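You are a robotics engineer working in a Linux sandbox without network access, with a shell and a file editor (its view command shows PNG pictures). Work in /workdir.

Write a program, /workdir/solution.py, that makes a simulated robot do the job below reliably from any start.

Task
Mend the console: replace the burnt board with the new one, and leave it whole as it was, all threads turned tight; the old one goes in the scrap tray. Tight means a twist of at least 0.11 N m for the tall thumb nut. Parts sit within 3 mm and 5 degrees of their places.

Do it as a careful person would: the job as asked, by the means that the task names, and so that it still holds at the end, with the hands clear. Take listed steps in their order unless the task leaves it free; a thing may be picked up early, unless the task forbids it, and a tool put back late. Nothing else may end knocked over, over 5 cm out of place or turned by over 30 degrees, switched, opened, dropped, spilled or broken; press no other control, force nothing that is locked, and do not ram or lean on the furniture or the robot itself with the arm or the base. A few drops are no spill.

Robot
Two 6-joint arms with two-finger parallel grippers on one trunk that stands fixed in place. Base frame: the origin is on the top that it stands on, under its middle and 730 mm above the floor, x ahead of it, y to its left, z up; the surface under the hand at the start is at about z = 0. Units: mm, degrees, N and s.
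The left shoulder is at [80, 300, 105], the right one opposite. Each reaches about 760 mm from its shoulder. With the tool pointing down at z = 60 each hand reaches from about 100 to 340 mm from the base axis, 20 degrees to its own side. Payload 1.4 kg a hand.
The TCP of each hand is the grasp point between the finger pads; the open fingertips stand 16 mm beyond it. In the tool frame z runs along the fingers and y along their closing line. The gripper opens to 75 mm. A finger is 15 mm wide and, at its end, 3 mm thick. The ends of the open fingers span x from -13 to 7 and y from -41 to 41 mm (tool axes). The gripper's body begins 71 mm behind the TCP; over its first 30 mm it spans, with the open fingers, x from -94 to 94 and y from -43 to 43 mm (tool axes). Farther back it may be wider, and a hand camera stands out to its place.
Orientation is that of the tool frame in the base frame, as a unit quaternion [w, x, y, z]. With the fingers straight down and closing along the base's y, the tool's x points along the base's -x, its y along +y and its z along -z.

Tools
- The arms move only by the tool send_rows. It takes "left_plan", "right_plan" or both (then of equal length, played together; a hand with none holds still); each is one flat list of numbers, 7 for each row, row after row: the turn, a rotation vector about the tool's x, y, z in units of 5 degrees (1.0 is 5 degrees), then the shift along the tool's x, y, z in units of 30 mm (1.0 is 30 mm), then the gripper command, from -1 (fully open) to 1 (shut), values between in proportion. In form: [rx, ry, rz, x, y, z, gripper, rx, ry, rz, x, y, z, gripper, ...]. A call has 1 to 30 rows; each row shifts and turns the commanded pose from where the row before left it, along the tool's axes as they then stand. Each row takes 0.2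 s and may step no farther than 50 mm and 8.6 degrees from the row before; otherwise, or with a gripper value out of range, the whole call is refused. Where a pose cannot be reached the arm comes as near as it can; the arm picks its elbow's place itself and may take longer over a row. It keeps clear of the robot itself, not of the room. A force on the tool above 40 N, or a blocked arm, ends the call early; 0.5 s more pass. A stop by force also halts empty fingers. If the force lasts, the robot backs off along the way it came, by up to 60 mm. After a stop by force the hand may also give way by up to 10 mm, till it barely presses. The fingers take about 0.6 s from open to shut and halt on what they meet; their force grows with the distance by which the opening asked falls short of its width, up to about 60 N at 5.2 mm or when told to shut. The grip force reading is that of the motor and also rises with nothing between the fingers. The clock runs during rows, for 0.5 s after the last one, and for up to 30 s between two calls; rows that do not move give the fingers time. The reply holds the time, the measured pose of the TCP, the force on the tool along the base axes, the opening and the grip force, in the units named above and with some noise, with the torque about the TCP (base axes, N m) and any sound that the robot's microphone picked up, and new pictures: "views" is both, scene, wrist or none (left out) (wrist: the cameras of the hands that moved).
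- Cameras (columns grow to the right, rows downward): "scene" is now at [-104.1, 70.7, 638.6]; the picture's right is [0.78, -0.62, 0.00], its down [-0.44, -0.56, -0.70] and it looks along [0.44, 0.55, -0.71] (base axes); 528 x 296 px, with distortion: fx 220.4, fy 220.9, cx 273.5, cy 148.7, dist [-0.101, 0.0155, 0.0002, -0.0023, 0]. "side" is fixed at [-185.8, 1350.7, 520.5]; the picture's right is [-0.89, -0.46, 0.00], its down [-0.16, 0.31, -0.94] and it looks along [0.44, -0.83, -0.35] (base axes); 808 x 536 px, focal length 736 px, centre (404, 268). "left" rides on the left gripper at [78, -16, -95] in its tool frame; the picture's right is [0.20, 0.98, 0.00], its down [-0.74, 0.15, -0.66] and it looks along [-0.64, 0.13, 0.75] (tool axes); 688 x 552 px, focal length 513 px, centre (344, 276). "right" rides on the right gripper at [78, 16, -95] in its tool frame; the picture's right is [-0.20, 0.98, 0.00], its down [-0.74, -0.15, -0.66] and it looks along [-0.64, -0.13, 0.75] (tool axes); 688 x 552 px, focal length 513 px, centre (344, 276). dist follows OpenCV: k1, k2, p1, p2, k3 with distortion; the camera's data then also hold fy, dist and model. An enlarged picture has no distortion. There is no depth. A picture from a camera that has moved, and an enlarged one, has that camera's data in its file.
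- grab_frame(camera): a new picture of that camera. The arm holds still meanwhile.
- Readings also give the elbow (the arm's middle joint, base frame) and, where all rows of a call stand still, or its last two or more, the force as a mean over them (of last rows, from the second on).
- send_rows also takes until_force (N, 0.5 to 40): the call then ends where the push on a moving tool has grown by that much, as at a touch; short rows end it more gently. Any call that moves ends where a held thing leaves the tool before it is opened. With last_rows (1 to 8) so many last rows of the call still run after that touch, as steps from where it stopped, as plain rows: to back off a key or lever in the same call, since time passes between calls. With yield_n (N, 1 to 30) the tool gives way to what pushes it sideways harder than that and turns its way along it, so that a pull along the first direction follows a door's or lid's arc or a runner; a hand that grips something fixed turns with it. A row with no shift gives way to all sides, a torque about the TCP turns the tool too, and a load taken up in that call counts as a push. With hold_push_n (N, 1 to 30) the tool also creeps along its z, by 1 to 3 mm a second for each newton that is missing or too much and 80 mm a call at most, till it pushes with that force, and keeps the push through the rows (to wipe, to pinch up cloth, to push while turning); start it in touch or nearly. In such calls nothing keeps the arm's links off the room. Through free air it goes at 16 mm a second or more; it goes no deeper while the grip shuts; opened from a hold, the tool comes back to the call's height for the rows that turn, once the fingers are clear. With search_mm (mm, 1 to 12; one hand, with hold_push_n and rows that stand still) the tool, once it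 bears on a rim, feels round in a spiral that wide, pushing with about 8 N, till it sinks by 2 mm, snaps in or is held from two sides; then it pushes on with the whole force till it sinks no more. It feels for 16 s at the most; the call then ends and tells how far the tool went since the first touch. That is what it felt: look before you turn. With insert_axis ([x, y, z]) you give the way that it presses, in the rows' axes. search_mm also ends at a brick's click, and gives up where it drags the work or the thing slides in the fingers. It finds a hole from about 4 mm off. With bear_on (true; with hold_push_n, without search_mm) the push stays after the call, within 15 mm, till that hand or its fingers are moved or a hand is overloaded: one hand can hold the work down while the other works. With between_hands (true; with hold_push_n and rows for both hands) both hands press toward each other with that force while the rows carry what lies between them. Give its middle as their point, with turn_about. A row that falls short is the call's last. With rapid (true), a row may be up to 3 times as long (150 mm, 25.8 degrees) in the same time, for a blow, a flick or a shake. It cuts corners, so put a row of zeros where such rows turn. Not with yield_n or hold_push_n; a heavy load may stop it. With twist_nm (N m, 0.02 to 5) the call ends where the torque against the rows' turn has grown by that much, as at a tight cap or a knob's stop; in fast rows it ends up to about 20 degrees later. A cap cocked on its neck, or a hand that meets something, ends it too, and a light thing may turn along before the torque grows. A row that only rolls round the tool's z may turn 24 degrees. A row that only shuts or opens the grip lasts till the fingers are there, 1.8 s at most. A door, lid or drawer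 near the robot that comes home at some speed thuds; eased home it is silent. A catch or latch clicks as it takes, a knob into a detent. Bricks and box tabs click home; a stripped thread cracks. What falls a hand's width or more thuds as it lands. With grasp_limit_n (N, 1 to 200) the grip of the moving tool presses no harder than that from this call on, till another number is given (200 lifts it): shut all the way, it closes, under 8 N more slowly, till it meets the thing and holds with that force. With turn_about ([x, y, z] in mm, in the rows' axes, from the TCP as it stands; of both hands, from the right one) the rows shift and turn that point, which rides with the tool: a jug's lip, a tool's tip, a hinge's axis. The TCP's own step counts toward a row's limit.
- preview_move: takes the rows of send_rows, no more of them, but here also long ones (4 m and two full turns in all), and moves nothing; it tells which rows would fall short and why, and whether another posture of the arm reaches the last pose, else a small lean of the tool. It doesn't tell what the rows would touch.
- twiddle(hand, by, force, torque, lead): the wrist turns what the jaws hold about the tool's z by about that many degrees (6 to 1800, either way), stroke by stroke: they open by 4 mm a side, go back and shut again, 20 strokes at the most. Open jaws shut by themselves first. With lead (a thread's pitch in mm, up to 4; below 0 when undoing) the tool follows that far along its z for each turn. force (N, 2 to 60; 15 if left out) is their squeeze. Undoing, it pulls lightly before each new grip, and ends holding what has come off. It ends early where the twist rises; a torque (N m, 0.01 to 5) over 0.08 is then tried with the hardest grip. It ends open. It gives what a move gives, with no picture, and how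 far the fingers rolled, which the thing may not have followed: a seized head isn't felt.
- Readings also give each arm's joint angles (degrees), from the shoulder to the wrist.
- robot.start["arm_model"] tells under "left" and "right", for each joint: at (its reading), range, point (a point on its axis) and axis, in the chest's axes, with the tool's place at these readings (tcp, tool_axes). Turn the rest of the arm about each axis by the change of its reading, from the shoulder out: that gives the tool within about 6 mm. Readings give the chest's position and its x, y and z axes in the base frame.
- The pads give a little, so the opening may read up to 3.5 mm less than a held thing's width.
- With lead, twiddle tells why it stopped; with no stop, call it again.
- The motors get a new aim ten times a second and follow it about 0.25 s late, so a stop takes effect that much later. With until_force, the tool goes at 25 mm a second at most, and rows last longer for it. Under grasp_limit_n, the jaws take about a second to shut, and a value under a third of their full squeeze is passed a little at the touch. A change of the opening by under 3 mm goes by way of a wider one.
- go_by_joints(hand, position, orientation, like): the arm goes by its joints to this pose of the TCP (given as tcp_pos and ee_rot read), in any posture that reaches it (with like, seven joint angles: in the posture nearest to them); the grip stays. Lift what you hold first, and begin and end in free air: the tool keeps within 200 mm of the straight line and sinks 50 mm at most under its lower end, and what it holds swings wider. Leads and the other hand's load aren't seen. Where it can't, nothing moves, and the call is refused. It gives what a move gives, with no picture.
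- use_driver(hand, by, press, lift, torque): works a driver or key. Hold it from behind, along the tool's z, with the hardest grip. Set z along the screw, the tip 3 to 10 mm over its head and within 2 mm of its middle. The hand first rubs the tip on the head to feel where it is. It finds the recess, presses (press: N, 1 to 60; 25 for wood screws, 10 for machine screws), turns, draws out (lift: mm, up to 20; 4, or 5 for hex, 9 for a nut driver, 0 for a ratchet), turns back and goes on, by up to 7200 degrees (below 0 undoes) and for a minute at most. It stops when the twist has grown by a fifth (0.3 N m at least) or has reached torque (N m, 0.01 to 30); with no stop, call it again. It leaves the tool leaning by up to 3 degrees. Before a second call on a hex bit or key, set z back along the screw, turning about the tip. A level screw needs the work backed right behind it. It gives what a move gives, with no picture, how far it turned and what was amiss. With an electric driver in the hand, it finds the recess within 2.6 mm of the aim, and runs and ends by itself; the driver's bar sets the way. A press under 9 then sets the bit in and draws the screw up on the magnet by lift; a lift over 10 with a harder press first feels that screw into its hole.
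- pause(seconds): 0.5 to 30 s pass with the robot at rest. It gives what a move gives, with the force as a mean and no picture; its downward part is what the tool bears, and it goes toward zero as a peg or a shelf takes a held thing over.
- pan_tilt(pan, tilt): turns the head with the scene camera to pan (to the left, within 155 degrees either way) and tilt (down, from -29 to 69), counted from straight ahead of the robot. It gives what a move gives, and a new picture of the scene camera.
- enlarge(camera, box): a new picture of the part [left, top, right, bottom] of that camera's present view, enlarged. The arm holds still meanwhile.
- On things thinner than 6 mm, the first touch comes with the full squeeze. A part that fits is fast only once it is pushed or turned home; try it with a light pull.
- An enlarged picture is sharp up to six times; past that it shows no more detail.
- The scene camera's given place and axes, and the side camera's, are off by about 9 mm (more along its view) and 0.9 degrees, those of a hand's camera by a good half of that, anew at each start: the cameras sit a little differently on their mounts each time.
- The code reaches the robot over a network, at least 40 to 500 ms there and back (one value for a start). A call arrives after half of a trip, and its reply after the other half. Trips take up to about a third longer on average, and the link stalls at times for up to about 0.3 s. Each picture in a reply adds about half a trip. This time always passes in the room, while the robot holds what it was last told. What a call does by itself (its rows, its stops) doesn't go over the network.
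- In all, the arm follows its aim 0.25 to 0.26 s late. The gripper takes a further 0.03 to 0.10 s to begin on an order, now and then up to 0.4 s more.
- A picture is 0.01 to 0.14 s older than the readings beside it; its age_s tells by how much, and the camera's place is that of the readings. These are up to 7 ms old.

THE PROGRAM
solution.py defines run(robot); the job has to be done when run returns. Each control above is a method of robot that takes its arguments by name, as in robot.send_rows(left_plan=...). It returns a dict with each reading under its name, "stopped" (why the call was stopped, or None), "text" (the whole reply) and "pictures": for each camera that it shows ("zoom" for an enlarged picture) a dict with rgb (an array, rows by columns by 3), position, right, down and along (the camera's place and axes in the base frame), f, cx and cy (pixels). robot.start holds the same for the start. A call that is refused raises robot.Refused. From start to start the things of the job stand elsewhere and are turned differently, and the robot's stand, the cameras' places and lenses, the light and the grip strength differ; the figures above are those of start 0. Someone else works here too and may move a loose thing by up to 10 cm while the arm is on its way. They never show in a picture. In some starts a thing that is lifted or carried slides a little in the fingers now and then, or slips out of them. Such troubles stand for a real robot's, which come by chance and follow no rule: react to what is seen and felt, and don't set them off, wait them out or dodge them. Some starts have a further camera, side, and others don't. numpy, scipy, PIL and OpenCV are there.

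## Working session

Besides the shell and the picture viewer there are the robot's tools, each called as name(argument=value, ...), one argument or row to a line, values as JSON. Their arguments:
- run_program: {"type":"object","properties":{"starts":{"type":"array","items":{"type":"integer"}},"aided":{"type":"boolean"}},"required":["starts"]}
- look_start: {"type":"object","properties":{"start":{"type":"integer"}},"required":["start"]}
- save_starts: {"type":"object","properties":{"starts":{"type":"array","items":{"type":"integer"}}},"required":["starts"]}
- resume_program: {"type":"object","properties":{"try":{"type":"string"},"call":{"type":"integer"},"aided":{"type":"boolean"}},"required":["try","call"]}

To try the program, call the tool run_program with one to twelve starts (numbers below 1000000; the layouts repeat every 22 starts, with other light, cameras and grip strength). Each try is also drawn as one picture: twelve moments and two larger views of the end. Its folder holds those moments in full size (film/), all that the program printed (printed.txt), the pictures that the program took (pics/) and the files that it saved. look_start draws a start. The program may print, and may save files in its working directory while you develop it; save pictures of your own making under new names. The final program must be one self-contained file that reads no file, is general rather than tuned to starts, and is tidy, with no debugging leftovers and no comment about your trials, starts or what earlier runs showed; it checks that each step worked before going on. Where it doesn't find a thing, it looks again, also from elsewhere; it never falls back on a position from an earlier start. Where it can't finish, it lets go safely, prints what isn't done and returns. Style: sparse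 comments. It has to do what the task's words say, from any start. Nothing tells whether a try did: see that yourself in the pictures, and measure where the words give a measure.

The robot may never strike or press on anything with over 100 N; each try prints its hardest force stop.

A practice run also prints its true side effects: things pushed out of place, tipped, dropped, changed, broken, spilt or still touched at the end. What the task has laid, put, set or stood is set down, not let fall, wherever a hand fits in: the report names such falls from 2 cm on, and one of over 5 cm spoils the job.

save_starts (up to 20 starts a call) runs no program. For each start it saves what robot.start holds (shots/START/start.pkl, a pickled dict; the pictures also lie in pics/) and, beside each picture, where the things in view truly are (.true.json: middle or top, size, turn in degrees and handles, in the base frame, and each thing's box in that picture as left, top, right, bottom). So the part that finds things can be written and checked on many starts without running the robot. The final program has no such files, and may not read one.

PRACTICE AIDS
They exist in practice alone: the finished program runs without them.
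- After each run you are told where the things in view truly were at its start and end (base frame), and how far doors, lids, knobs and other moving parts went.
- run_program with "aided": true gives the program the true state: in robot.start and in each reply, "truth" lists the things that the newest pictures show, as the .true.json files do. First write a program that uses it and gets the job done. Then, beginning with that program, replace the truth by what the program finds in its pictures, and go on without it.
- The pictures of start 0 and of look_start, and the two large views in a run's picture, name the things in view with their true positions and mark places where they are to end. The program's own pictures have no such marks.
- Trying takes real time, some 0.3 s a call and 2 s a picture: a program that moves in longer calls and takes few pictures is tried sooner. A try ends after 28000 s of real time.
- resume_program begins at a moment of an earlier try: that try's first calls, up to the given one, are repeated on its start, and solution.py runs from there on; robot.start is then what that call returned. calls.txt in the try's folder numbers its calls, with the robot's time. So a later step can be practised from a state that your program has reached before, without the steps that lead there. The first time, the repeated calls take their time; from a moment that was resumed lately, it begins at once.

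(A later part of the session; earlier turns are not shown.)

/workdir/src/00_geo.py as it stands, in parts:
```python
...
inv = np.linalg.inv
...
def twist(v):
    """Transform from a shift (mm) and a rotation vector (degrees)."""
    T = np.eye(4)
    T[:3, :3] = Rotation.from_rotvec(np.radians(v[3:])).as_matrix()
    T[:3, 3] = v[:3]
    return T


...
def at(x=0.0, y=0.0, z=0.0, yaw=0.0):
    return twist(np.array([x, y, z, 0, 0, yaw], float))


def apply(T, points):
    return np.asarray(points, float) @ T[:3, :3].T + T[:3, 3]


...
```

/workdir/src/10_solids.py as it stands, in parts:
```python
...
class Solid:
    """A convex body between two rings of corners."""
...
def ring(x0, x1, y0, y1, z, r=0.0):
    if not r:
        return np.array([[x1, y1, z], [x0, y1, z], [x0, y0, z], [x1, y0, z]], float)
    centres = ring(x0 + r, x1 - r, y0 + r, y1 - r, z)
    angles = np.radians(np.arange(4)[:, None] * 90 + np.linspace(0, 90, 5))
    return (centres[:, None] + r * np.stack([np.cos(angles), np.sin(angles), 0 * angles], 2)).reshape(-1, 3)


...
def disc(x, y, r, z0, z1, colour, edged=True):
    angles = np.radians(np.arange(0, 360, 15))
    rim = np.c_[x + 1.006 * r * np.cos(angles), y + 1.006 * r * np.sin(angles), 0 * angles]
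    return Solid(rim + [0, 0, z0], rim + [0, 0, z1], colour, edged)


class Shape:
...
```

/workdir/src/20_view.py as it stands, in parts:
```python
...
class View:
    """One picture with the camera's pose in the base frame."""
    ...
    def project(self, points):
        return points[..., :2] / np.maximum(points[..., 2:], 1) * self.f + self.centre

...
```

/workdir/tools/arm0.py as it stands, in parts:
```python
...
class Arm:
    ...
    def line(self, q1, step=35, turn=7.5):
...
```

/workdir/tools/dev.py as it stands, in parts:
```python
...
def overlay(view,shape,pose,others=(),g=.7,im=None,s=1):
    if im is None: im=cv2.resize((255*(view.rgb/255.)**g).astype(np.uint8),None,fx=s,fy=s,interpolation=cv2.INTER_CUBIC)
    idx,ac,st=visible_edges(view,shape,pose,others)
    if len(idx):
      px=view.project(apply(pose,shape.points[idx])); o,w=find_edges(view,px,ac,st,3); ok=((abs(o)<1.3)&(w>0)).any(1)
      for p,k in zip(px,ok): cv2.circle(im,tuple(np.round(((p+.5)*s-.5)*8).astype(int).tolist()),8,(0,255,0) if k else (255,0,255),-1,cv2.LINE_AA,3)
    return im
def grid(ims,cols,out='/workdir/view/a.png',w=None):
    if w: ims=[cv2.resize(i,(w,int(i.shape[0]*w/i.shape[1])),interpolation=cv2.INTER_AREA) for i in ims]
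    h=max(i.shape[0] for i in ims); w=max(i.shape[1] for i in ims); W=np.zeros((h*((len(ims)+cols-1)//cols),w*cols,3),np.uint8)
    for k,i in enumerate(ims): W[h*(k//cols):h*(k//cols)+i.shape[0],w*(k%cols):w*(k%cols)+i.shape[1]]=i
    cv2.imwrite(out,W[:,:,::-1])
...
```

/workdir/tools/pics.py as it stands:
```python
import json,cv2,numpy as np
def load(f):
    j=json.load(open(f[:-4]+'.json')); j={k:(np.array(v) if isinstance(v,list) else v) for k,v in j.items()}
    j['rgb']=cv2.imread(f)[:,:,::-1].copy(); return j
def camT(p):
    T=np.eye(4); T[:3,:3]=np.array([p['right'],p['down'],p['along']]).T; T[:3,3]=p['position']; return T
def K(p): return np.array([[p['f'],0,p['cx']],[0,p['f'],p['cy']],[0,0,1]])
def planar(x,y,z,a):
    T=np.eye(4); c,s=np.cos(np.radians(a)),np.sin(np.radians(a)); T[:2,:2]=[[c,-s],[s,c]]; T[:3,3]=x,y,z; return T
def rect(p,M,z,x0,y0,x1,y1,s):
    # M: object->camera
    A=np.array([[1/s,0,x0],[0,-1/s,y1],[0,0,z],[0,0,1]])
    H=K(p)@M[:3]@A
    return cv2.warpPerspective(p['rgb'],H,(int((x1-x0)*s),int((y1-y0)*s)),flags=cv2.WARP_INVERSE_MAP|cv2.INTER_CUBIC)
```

View /workdir/view/a.png

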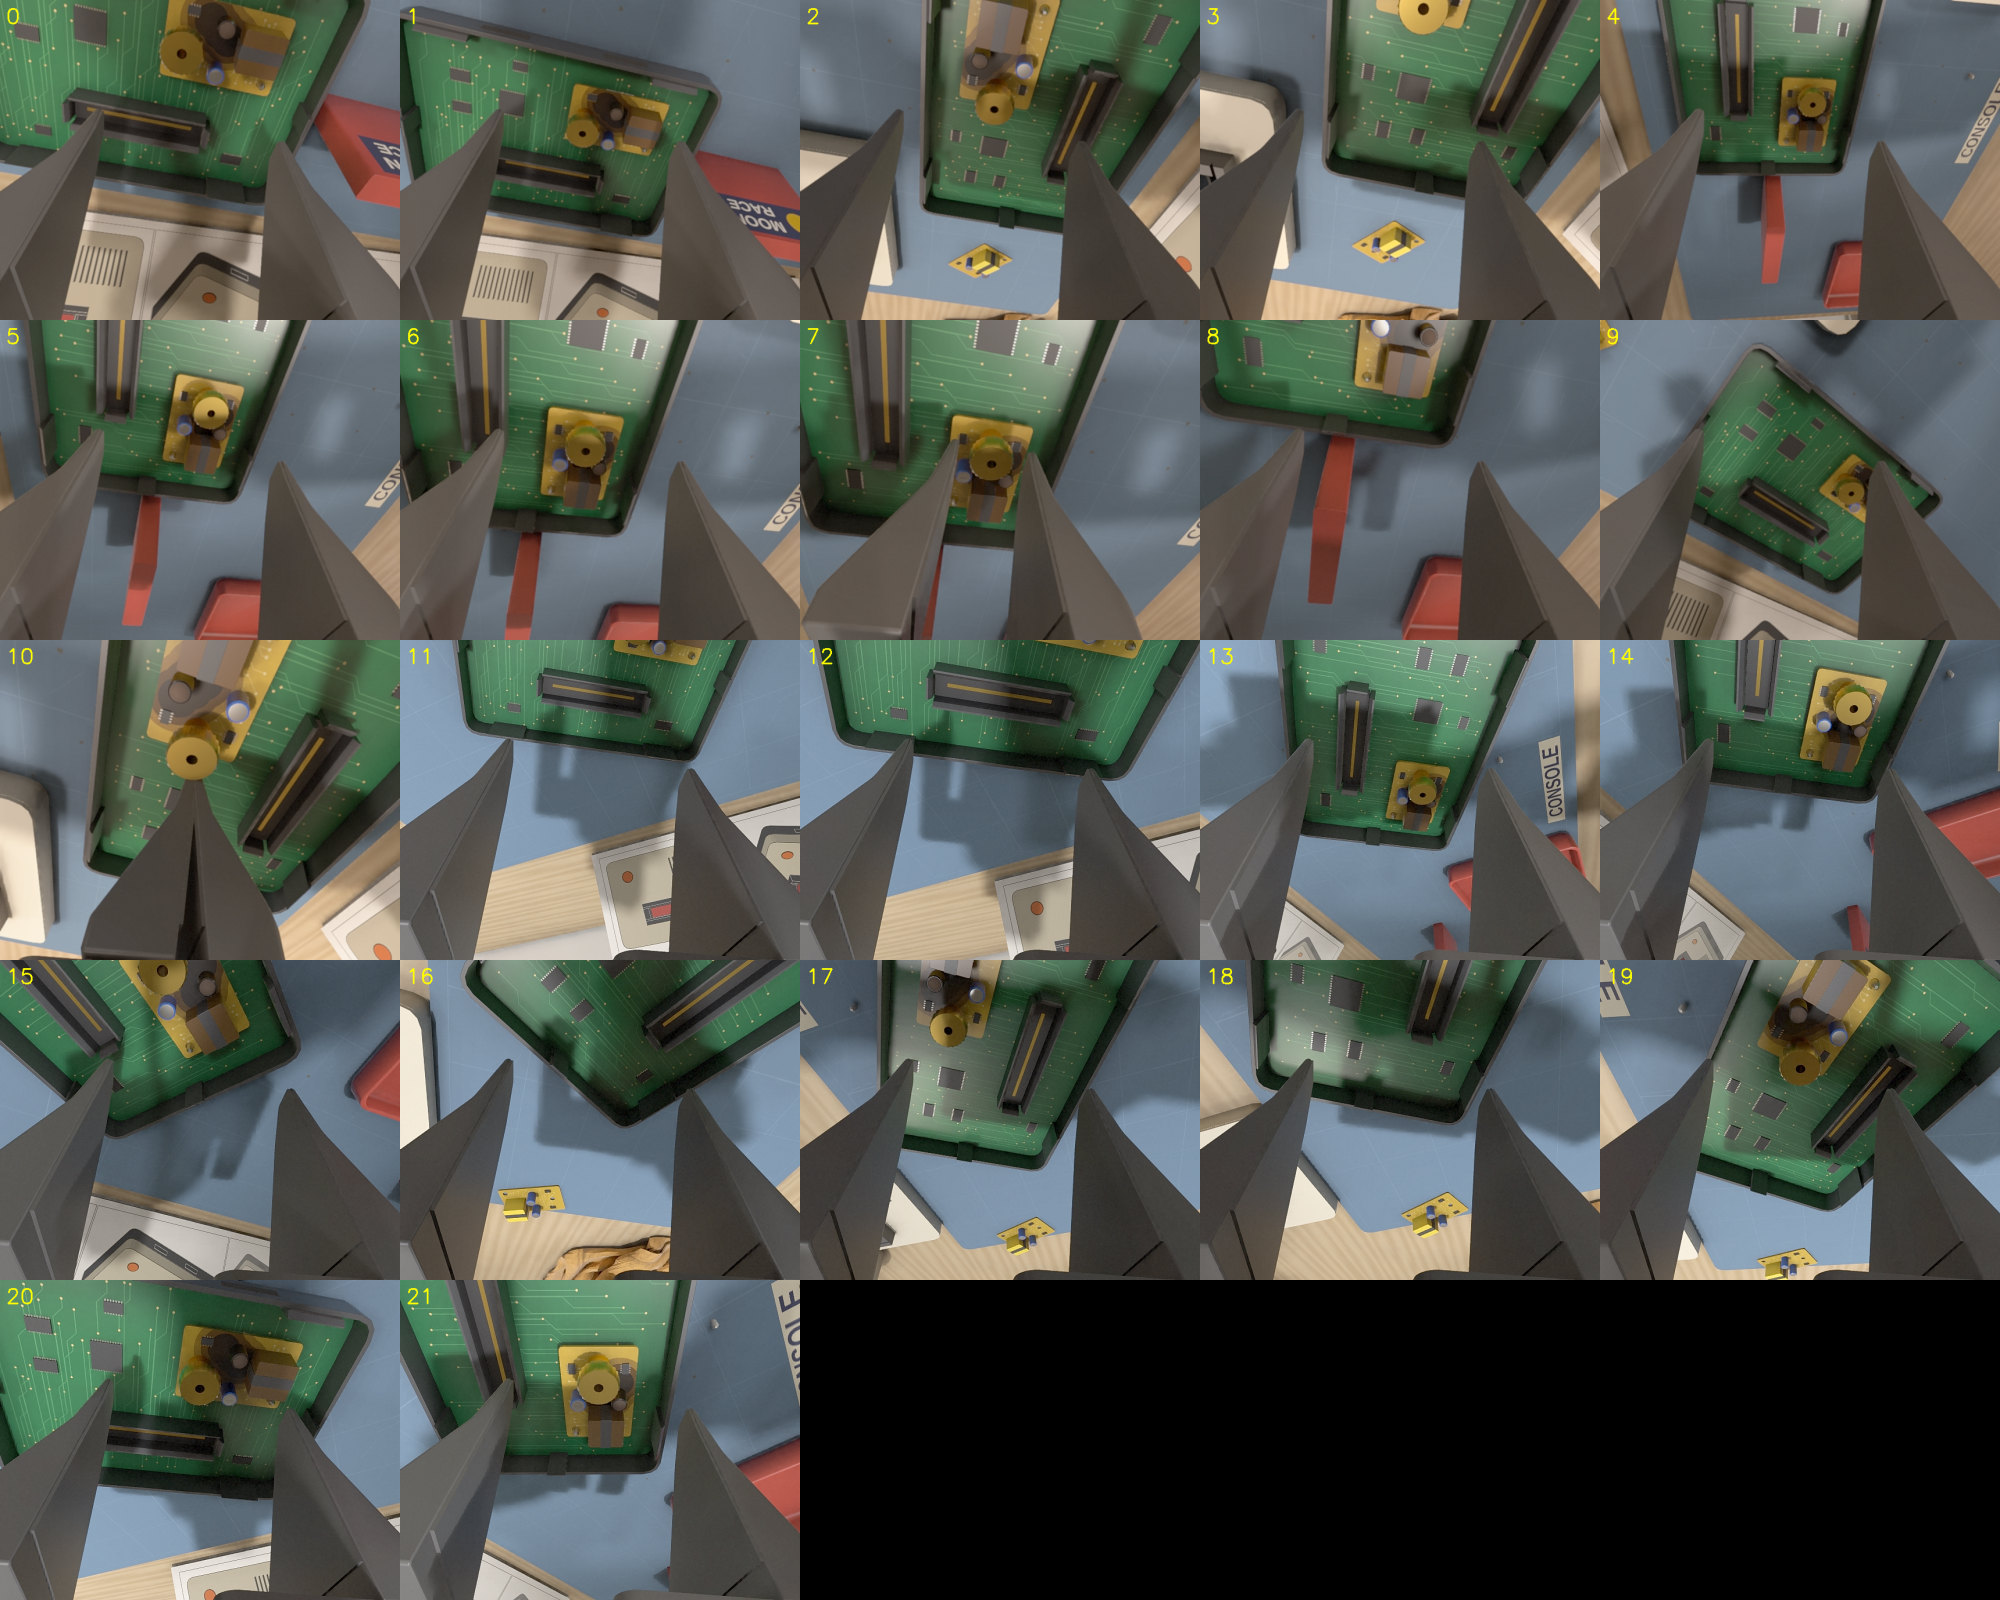

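```bash
cd /workdir; export OMP_NUM_THREADS=1; cat >> tools/dev.py <<'E'
def mosaic(views,poses,z,x0,y0,x1,y1,s,g=.6,ticks=10,how='median'):
    A=np.array([[1/s,0,x0],[0,-1/s,y1],[0,0,z],[0,0,1]]); st=[]
    for v,M in zip(views,poses):
        H=np.array([[v.f,0,v.centre[0]],[0,v.f,v.centre[1]],[0,0,1]])@M[:3]@A; sz=(int((x1-x0)*s),int((y1-y0)*s))
        im=cv2.warpPerspective(v.rgb,H,sz,flags=cv2.WARP_INVERSE_MAP|cv2.INTER_CUBIC).astype(np.float32)
        m=cv2.warpPerspective((~v.hidden).astype(np.uint8),H,sz,flags=cv2.WARP_INVERSE_MAP|cv2.INTER_NEAREST); im[m==0]=np.nan; st.append(im.astype(np.float16))
    import warnings; warnings.simplefilter('ignore')
    im=np.concatenate([np.nan_to_num((np.nanmedian if how=='median' else np.nanmean)(np.array([a[r:r+50] for a in st],np.float32),0)) for r in range(0,sz[1],50)]); im=(255*(im/255)**g).astype(np.uint8).copy()
    for x in range(int(np.ceil(x0/ticks)*ticks),int(x1),ticks): u=int((x-x0)*s); cv2.line(im,(u,0),(u,8),(255,255,0)); cv2.putText(im,str(x),(u-8,20),0,.35,(255,255,0))
    for y in range(int(np.ceil(y0/ticks)*ticks),int(y1),ticks): u=int((y1-y)*s); cv2.line(im,(0,u),(8,u),(255,255,0)); cv2.putText(im,str(y),(10,u+4),0,.35,(255,255,0))
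    return im
E
cat > src/30_models.py <<'E'


# What the things look like, each in its own frame

def finger_shape(gap):
    sections = [(16, -4.8, 0, 2.7), (-9.75, -26.6, 0.53, 7.26), (-46, -60.4, 3.15, 22.3)]
    solids = []
    for side in (-1, 1):
        rings = [ring(back, 7, side * (gap / 2 + inner), side * (gap / 2 + outer), z) for z, back, inner, outer in sections]
        root = [ring(-70, 8, side * (gap / 2 + 3), side * (gap / 2 + 27), z) for z in (-54, -70)]
        solids += [Solid(rings[1], rings[0], 'dark'), Solid(rings[2], rings[1], 'dark'),
                   Solid(np.r_[root[0], root[1]], rings[2], 'dark', edged=False)]
    return Shape(solids, backdrop='grey')
E
cat >> tools/dev.py <<'E'
NOM={'left':twist(np.array([78.1,-16.4,-94.5,-34.31,-28.0,74.72])),'right':twist(np.array([78.1,16.4,-94.5,-29.46,-36.24,96.82]))}
MOUNTS={(k//2,['left','right'][k%2]):inv(p) for k,p in enumerate(pickle.load(open('/workdir/view/mounts.pkl','rb'))[1])}
def mask(v,gap,mount):
    m=np.zeros(v.hidden.shape,np.uint8); m[-60:]=1
    for s in finger_shape(gap).solids: cv2.fillConvexPoly(m,cv2.convexHull(v.project(apply(inv(mount),s.corners)).astype(np.int32)),1)
    v.hidden=cv2.dilate(m,np.ones((9,9)))>0; return v
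E
cp /tmp/f7.pkl view/mounts.pkl
cat > /tmp/b1.py <<'E'
exec(open('/workdir/tools/dev.py').read())
F,M,VV=pickle.load(open('view/ba.pkl','rb'))
gaps=[75]*22; gaps[7]=30; gaps[10]=0
V=[mask(View(load(f)),g,MOUNTS[(int(f.split('start')[1][0]),'left')]) for f,g in zip(F,gaps)]
if __name__=='__main__':
    grid([mosaic(V,M,10,-105,-78,105,78,6.5),mosaic(V,M,24,-105,-78,105,78,6.5)],1)
E
python3 /tmp/b1.py
```

```text
(no output)
```

View /workdir/view/a.png

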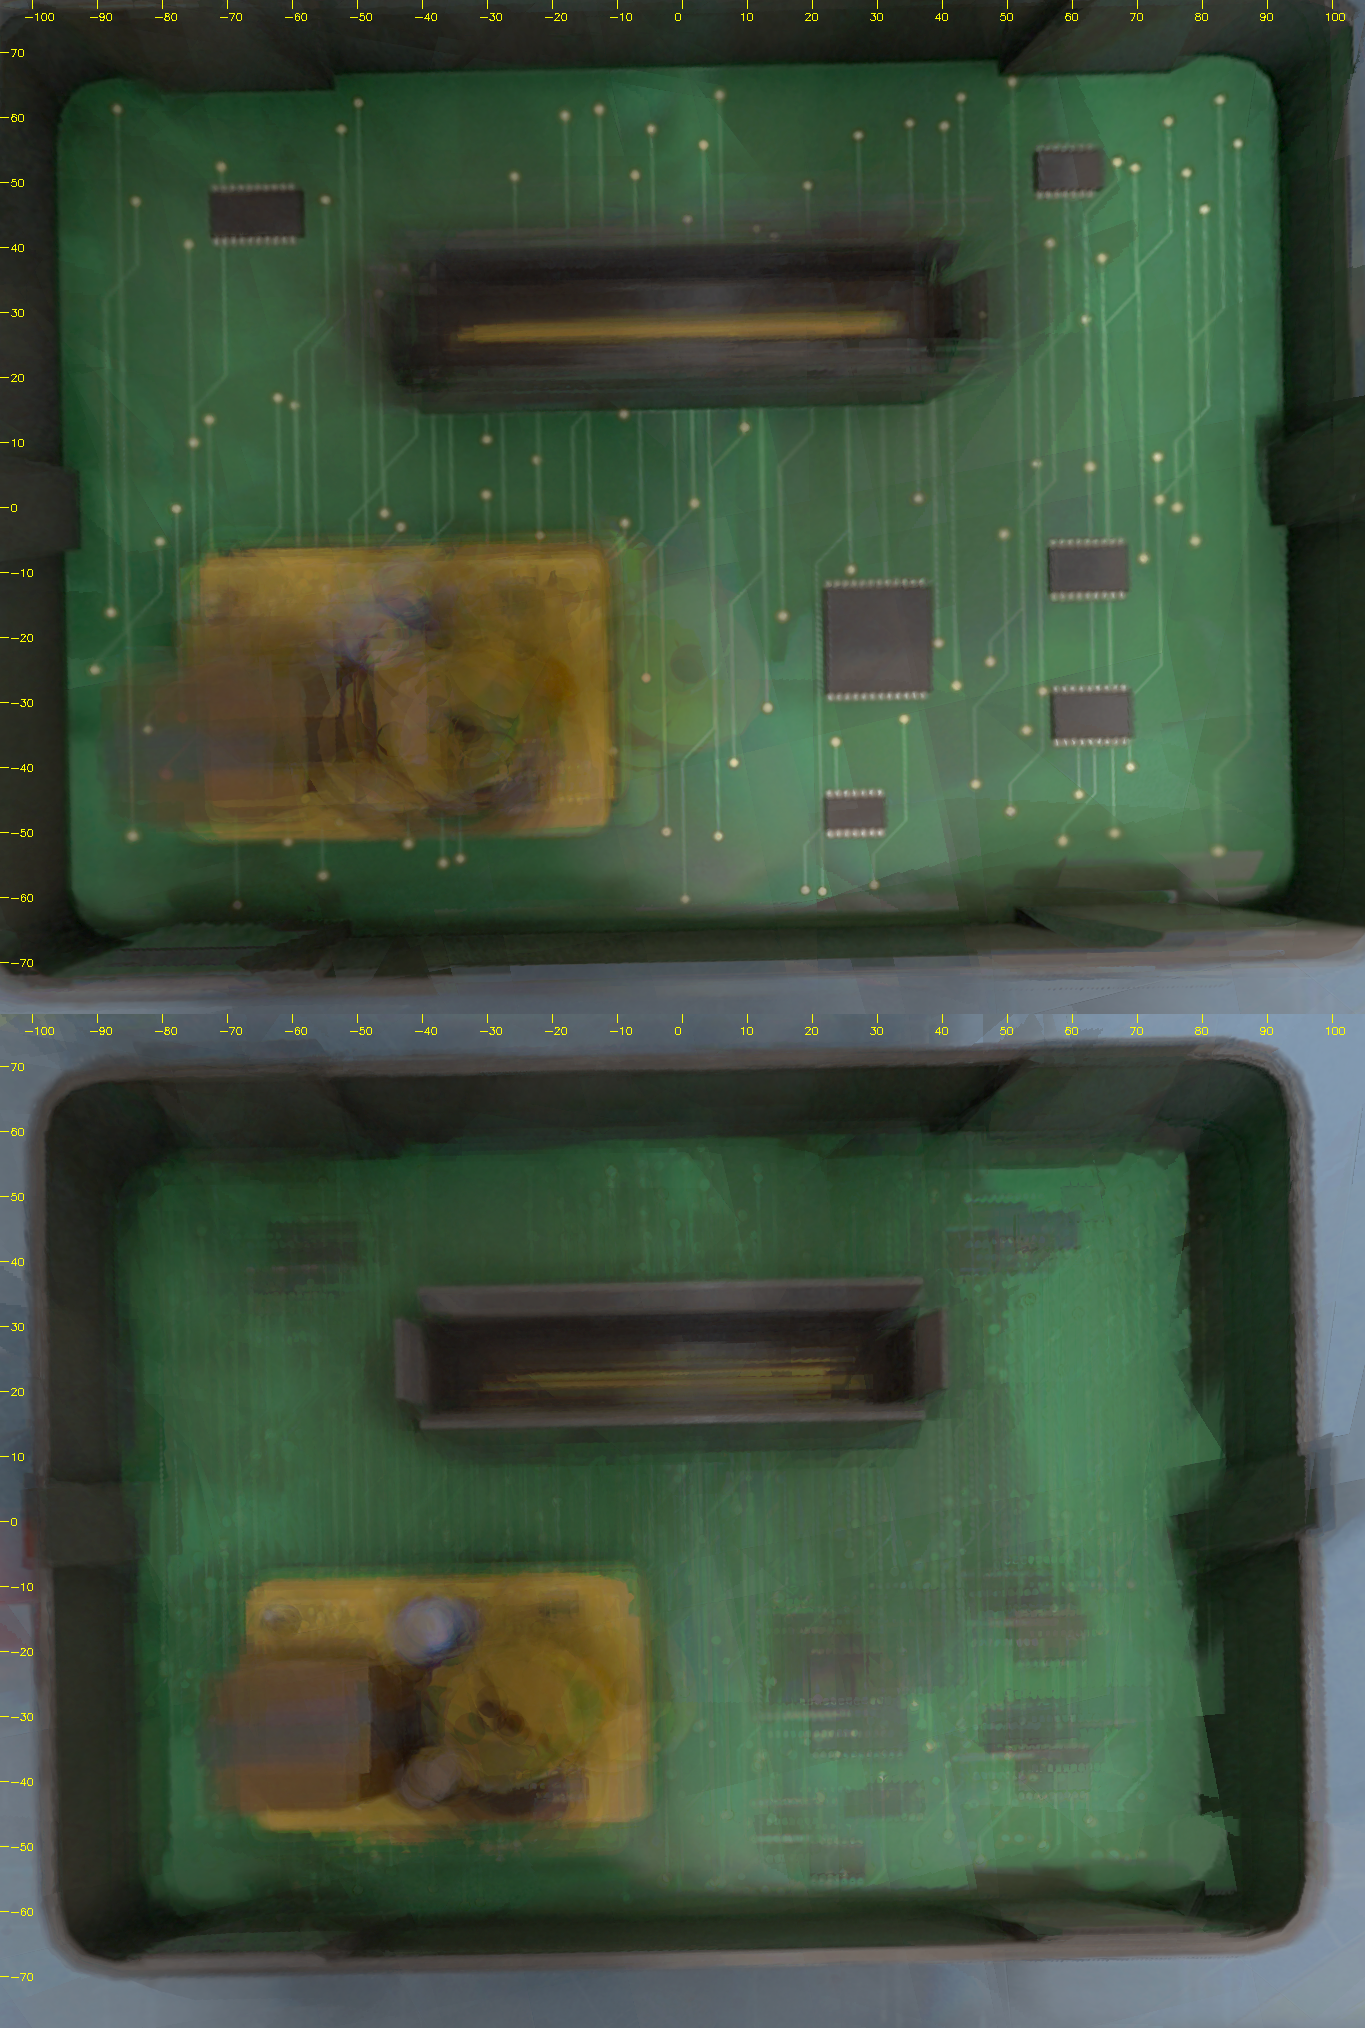

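```bash
cd /workdir; export OMP_NUM_THREADS=1; cat >> tools/dev.py <<'E'
def crop(f,x,y,w,s,g=.6,h=None):
    rgb=load(f)['rgb'] if isinstance(f,str) else f
    return cv2.resize((255*(rgb[y:y+(h or w),x:x+w]/255.)**g).astype(np.uint8),None,fx=s,fy=s,interpolation=cv2.INTER_CUBIC)
E
cat > /tmp/b2.py <<'E'
exec(open('/workdir/tools/dev.py').read())
R='runs/011_start4/pics/'
grid([crop(R+'095_left.png',220,90,220,3),crop(R+'093_left.png',290,40,240,2.75),crop(R+'020_left.png',210,50,260,2.54),crop(R+'016_left.png',230,0,260,2.54),crop(R+'022_left.png',200,40,280,2.36),crop(R+'080_left.png',200,0,300,2.2)],3)
E
python3 /tmp/b2.py
```

```text
(no output)
```

View /workdir/view/a.png

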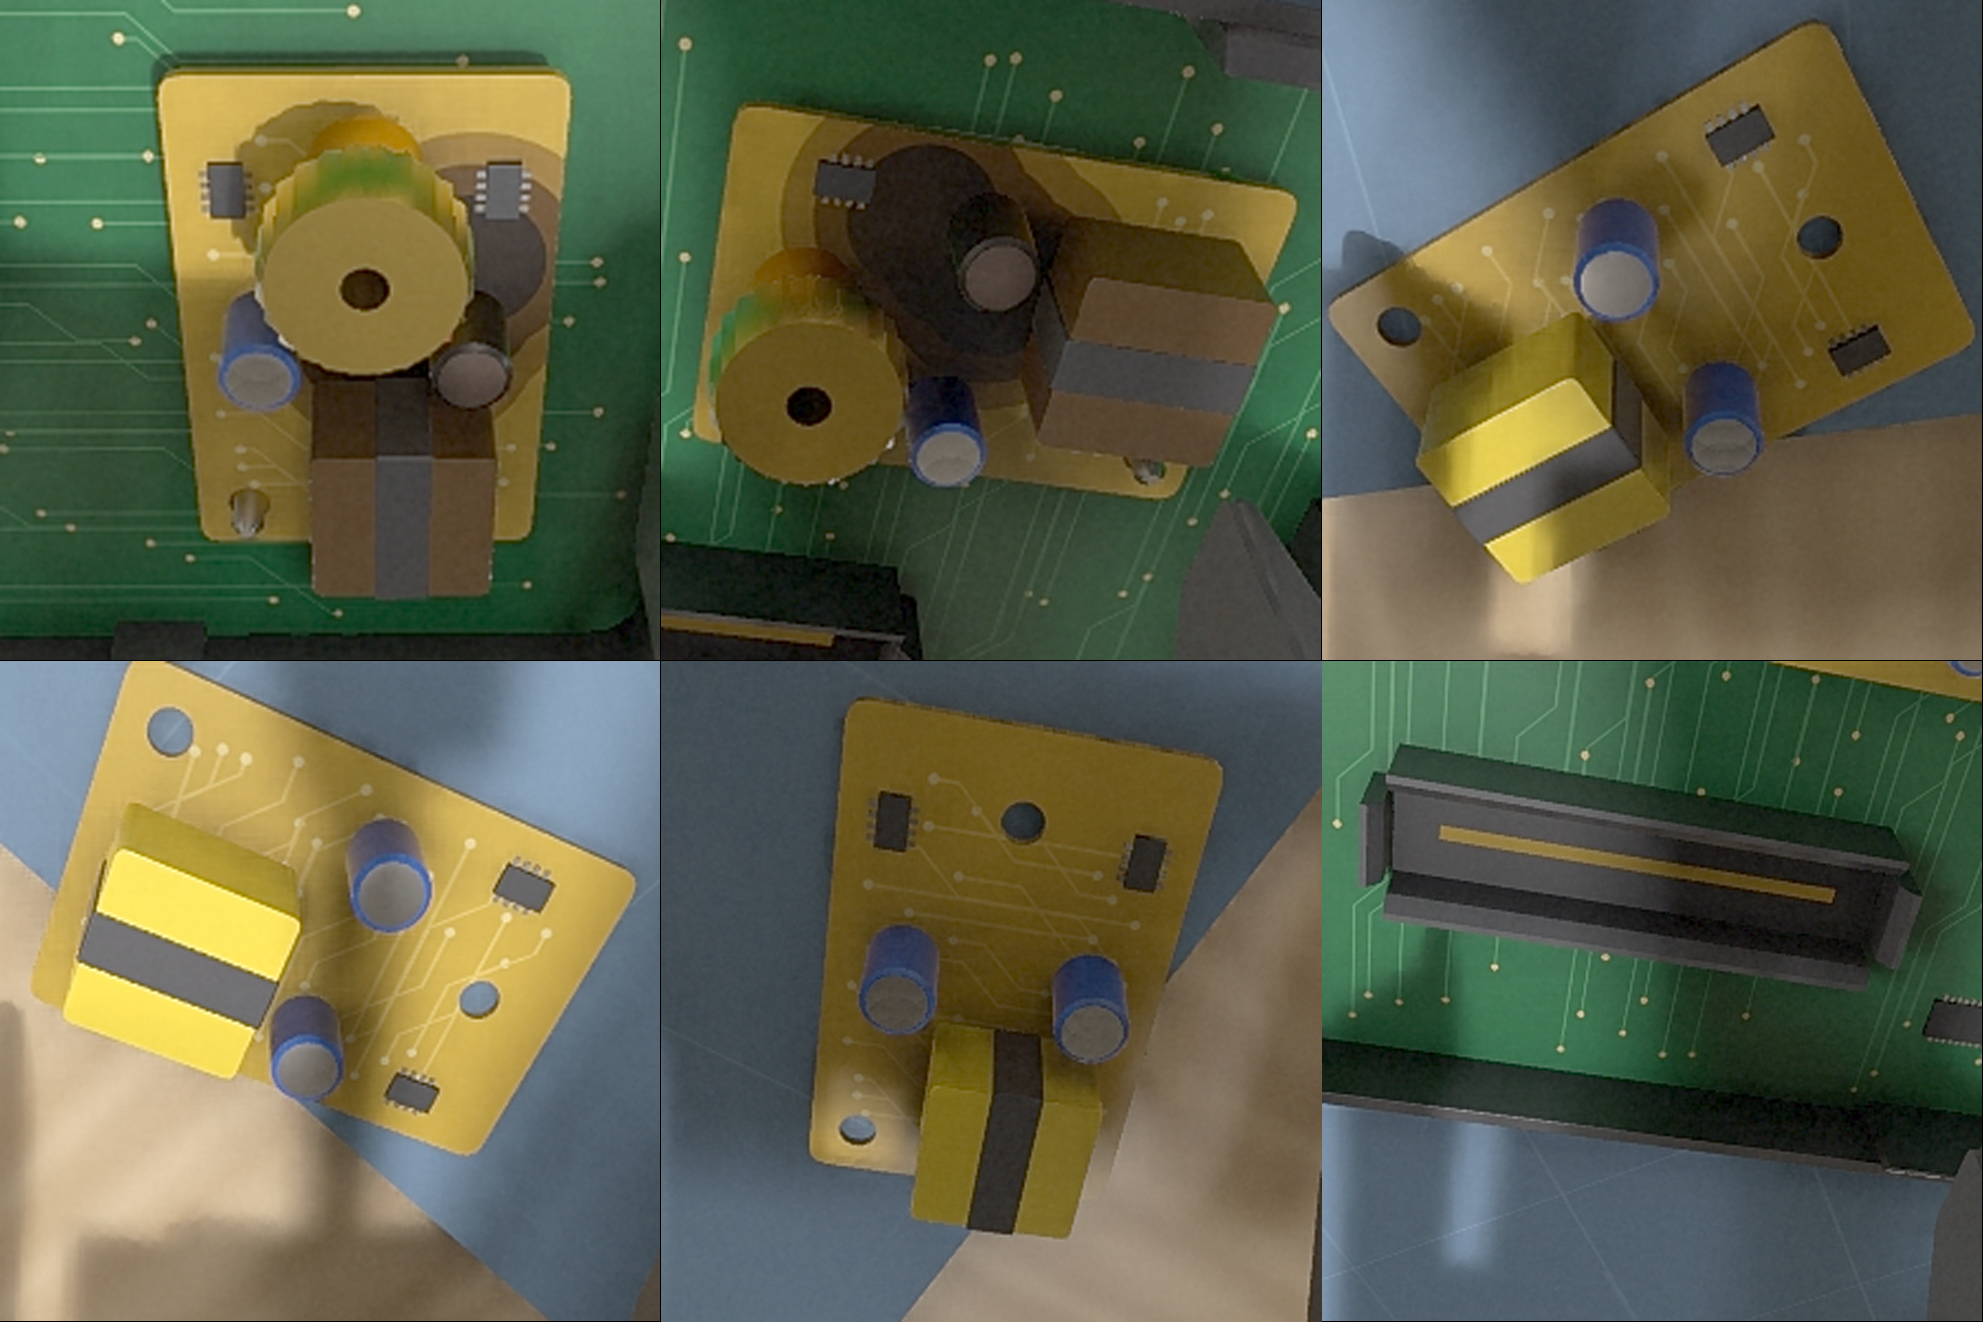

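```bash
cd /workdir; export OMP_NUM_THREADS=1; cat > /tmp/b3.py <<'E'
__name__='x'
exec(open('/tmp/b1.py').read())
def moved(solids,T,s=1):
    out=[]
    for so in solids:
        c=apply(T,so.corners*s); n=len(c)//2; o=Solid(c[:n],c[n:],NAMES[so.colour],bool(so.edges)); out.append(o)
    return out
def walls(lo_out,lo_in,hi_out,hi_in,colour):
    n=len(lo_out); return [Solid(np.array([lo_out[k-1],lo_out[k],lo_in[k],lo_in[k-1]]),np.array([hi_out[k-1],hi_out[k],hi_in[k],hi_in[k-1]]),colour) for k in range(n)]
def board(p,burnt=False):
    t='brown' if burnt else 'yellow'; h=p['h']
    S=[box(-p['bx'],p['bx'],-p['by'],p['by'],0,h,'amber',p['br']),box(p['tx0'],p['tx1'],p['ty0'],p['ty1'],h,p['tz'],t,1.5),box(p['dx0'],p['dx1'],p['dy0'],p['dy1'],h,p['tz']+.1,'dark'),
       disc(p['h1x'],p['h1y'],p['h1r'],h,h+.02,'mat'),disc(p['h2x'],p['h2y'],p['h2r'],h,h+.02,'mat')]
    for k in '12':
        S+=[disc(p['cx'+k],p['cy'+k],p['cr'],h,p['cz'],'dark' if burnt and k=='2' else 'blue'),disc(p['cx'+k],p['cy'+k],p['cq'],p['cz'],p['cz']+.02,'grey'),box(p['kx'+k]-p['ka'],p['kx'+k]+p['ka'],p['ky'+k]-p['kb'],p['ky'+k]+p['kb'],h,h+.02,'dark')]
    return S
def nut(p): return [disc(0,0,p['nr'],p['nz'],22,'amber'),disc(0,0,p['ns'],0,p['nz'],'amber'),disc(0,0,p['nh'],22,22.02,'dark')]
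def base(p):
    z=p['pz']; a,b,w,r=p['a'],p['b'],p['w'],p['r']
    S=[box(-a+1,a-1,-b+1,b-1,1,z,'green',r,edged=False)]
    S+=walls(*[ring(-a+d,a-d,-b+d,b-d,zz,r-d) for zz in (z,p['rz']) for d in (0,w)],'dark')
    S+=[box(-a,a,-b,b,0,z-.1,'dark',r)]
    for s in (-1,1):
        S+=[box(*sorted([s*p['t0'],s*p['t1']]),*sorted([q*(b-w),q*p['ty']]),z,29,'dark') for q in (-1,1)]+[box(*sorted([s*(a-w),s*p['tx']]),-p['tw'],p['tw'],z,29,'dark')]
        S+=[Solid(ring(-p['sx'],p['sx'],24+s*7.3,24+s*p['sy0'],z),ring(-p['sx'],p['sx'],24+s*(p['sy1']-1.5),24+s*p['sy1'],p['sz']),'dark'),
            Solid(ring(s*38.3,s*p['ex0'],24-p['ey'],24+p['ey'],z),ring(s*(p['ex1']-1.5),s*p['ex1'],24-p['ey'],24+p['ey'],p['sz']),'dark')]
    S+=[box(-38.5,38.5,16.5,31.5,z,p['gz'],'dark',edged=False),box(-p['ga'],p['ga'],24-p['gb'],24+p['gb'],p['gz'],p['gz']+.02,'amber')]
    for k in range(6): S.append(box(*[p[f'c{k}{j}'] for j in range(4)],z,z+.02,'dark'))
    return S
bp=dict(bx=30,by=20,br=2.5,h=1.6,tx0=-24,tx1=-6,ty0=-15,ty1=7,tz=16,dx0=-24.5,dx1=-5.5,dy0=-7,dy1=-1,h1x=20,h1y=0,h1r=2.3,h2x=-24,h2y=14,h2r=2.5,cx1=2,cy1=12,cx2=2,cy2=-12,cr=4,cz=12.6,cq=3.2,kx1=19,ky1=14,kx2=19,ky2=-14,ka=3,kb=2,nr=9,nz=14,ns=5.5,nh=2)
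G0=at(-1.5,1.8,10-10.5*1.036,1.1)
chips=[(-72.5,-58.2,41.3,48.8),(54.2,64.6,48.6,55),(21.8,38.5,-28.5,-12),(56.4,68.6,-13.1,-5.8),(57,69.4,-35.6,-28.2),(22,31.3,-49.5,-44.3)]
par=dict(pz=10.5,a=95,b=68,w=2.5,r=10,rz=24,t0=51,t1=75,ty=63.5,tx=89,tw=6,sx=37.5,sy0=10,sy1=10.5,sz=24,ex0=41,ex1=41,ey=6,gz=12,ga=32,gb=1.2,gx=0,gy=0,gzz=0,gyaw=0,gs=0)
for k,(x0,x1,y0,y1) in enumerate(chips):
    c=apply(inv(G0),[(x0+x1)/2,(y0+y1)/2,10])/1.036; a,b=(x1-x0)/2/1.036,(y1-y0)/2/1.036
    par.update({f'c{k}0':c[0]-a,f'c{k}1':c[0]+a,f'c{k}2':c[1]-b,f'c{k}3':c[1]+b})
M1=[m@G0 for m in M]
for m in M1: m[:3,3]/=1.036
def whole(p,i):
    S=base(p)+moved(board(p,True),at(-38+p[f'ox{i}'],-28+p[f'oy{i}'],p['bz'],p[f'oa{i}']))+moved(nut(p),at(-18+p['nx'],-28+p['ny'],p['nutz']))
    return moved(S,at(p['gx'],p['gy'],p['gzz'],p['gyaw']),1+p['gs']/100)
par.update(bp,ox0=0,oy0=0,oa0=0,ox4=0,oy4=0,oa4=0,bz=14,nutz=15.6,nx=0,ny=0)
ex=[int(f.split('start')[1][0]) for f in F]
if 1:
    S=Shape(whole(par,0))
    grid([overlay(V[i],S,M1[i],s=1.5)[:600] for i in (0,7,13,20)],2)
E
time python3 /tmp/b3.py
```

```text
real	0m1.800s
user	0m1.387s
sys	0m0.319s
```

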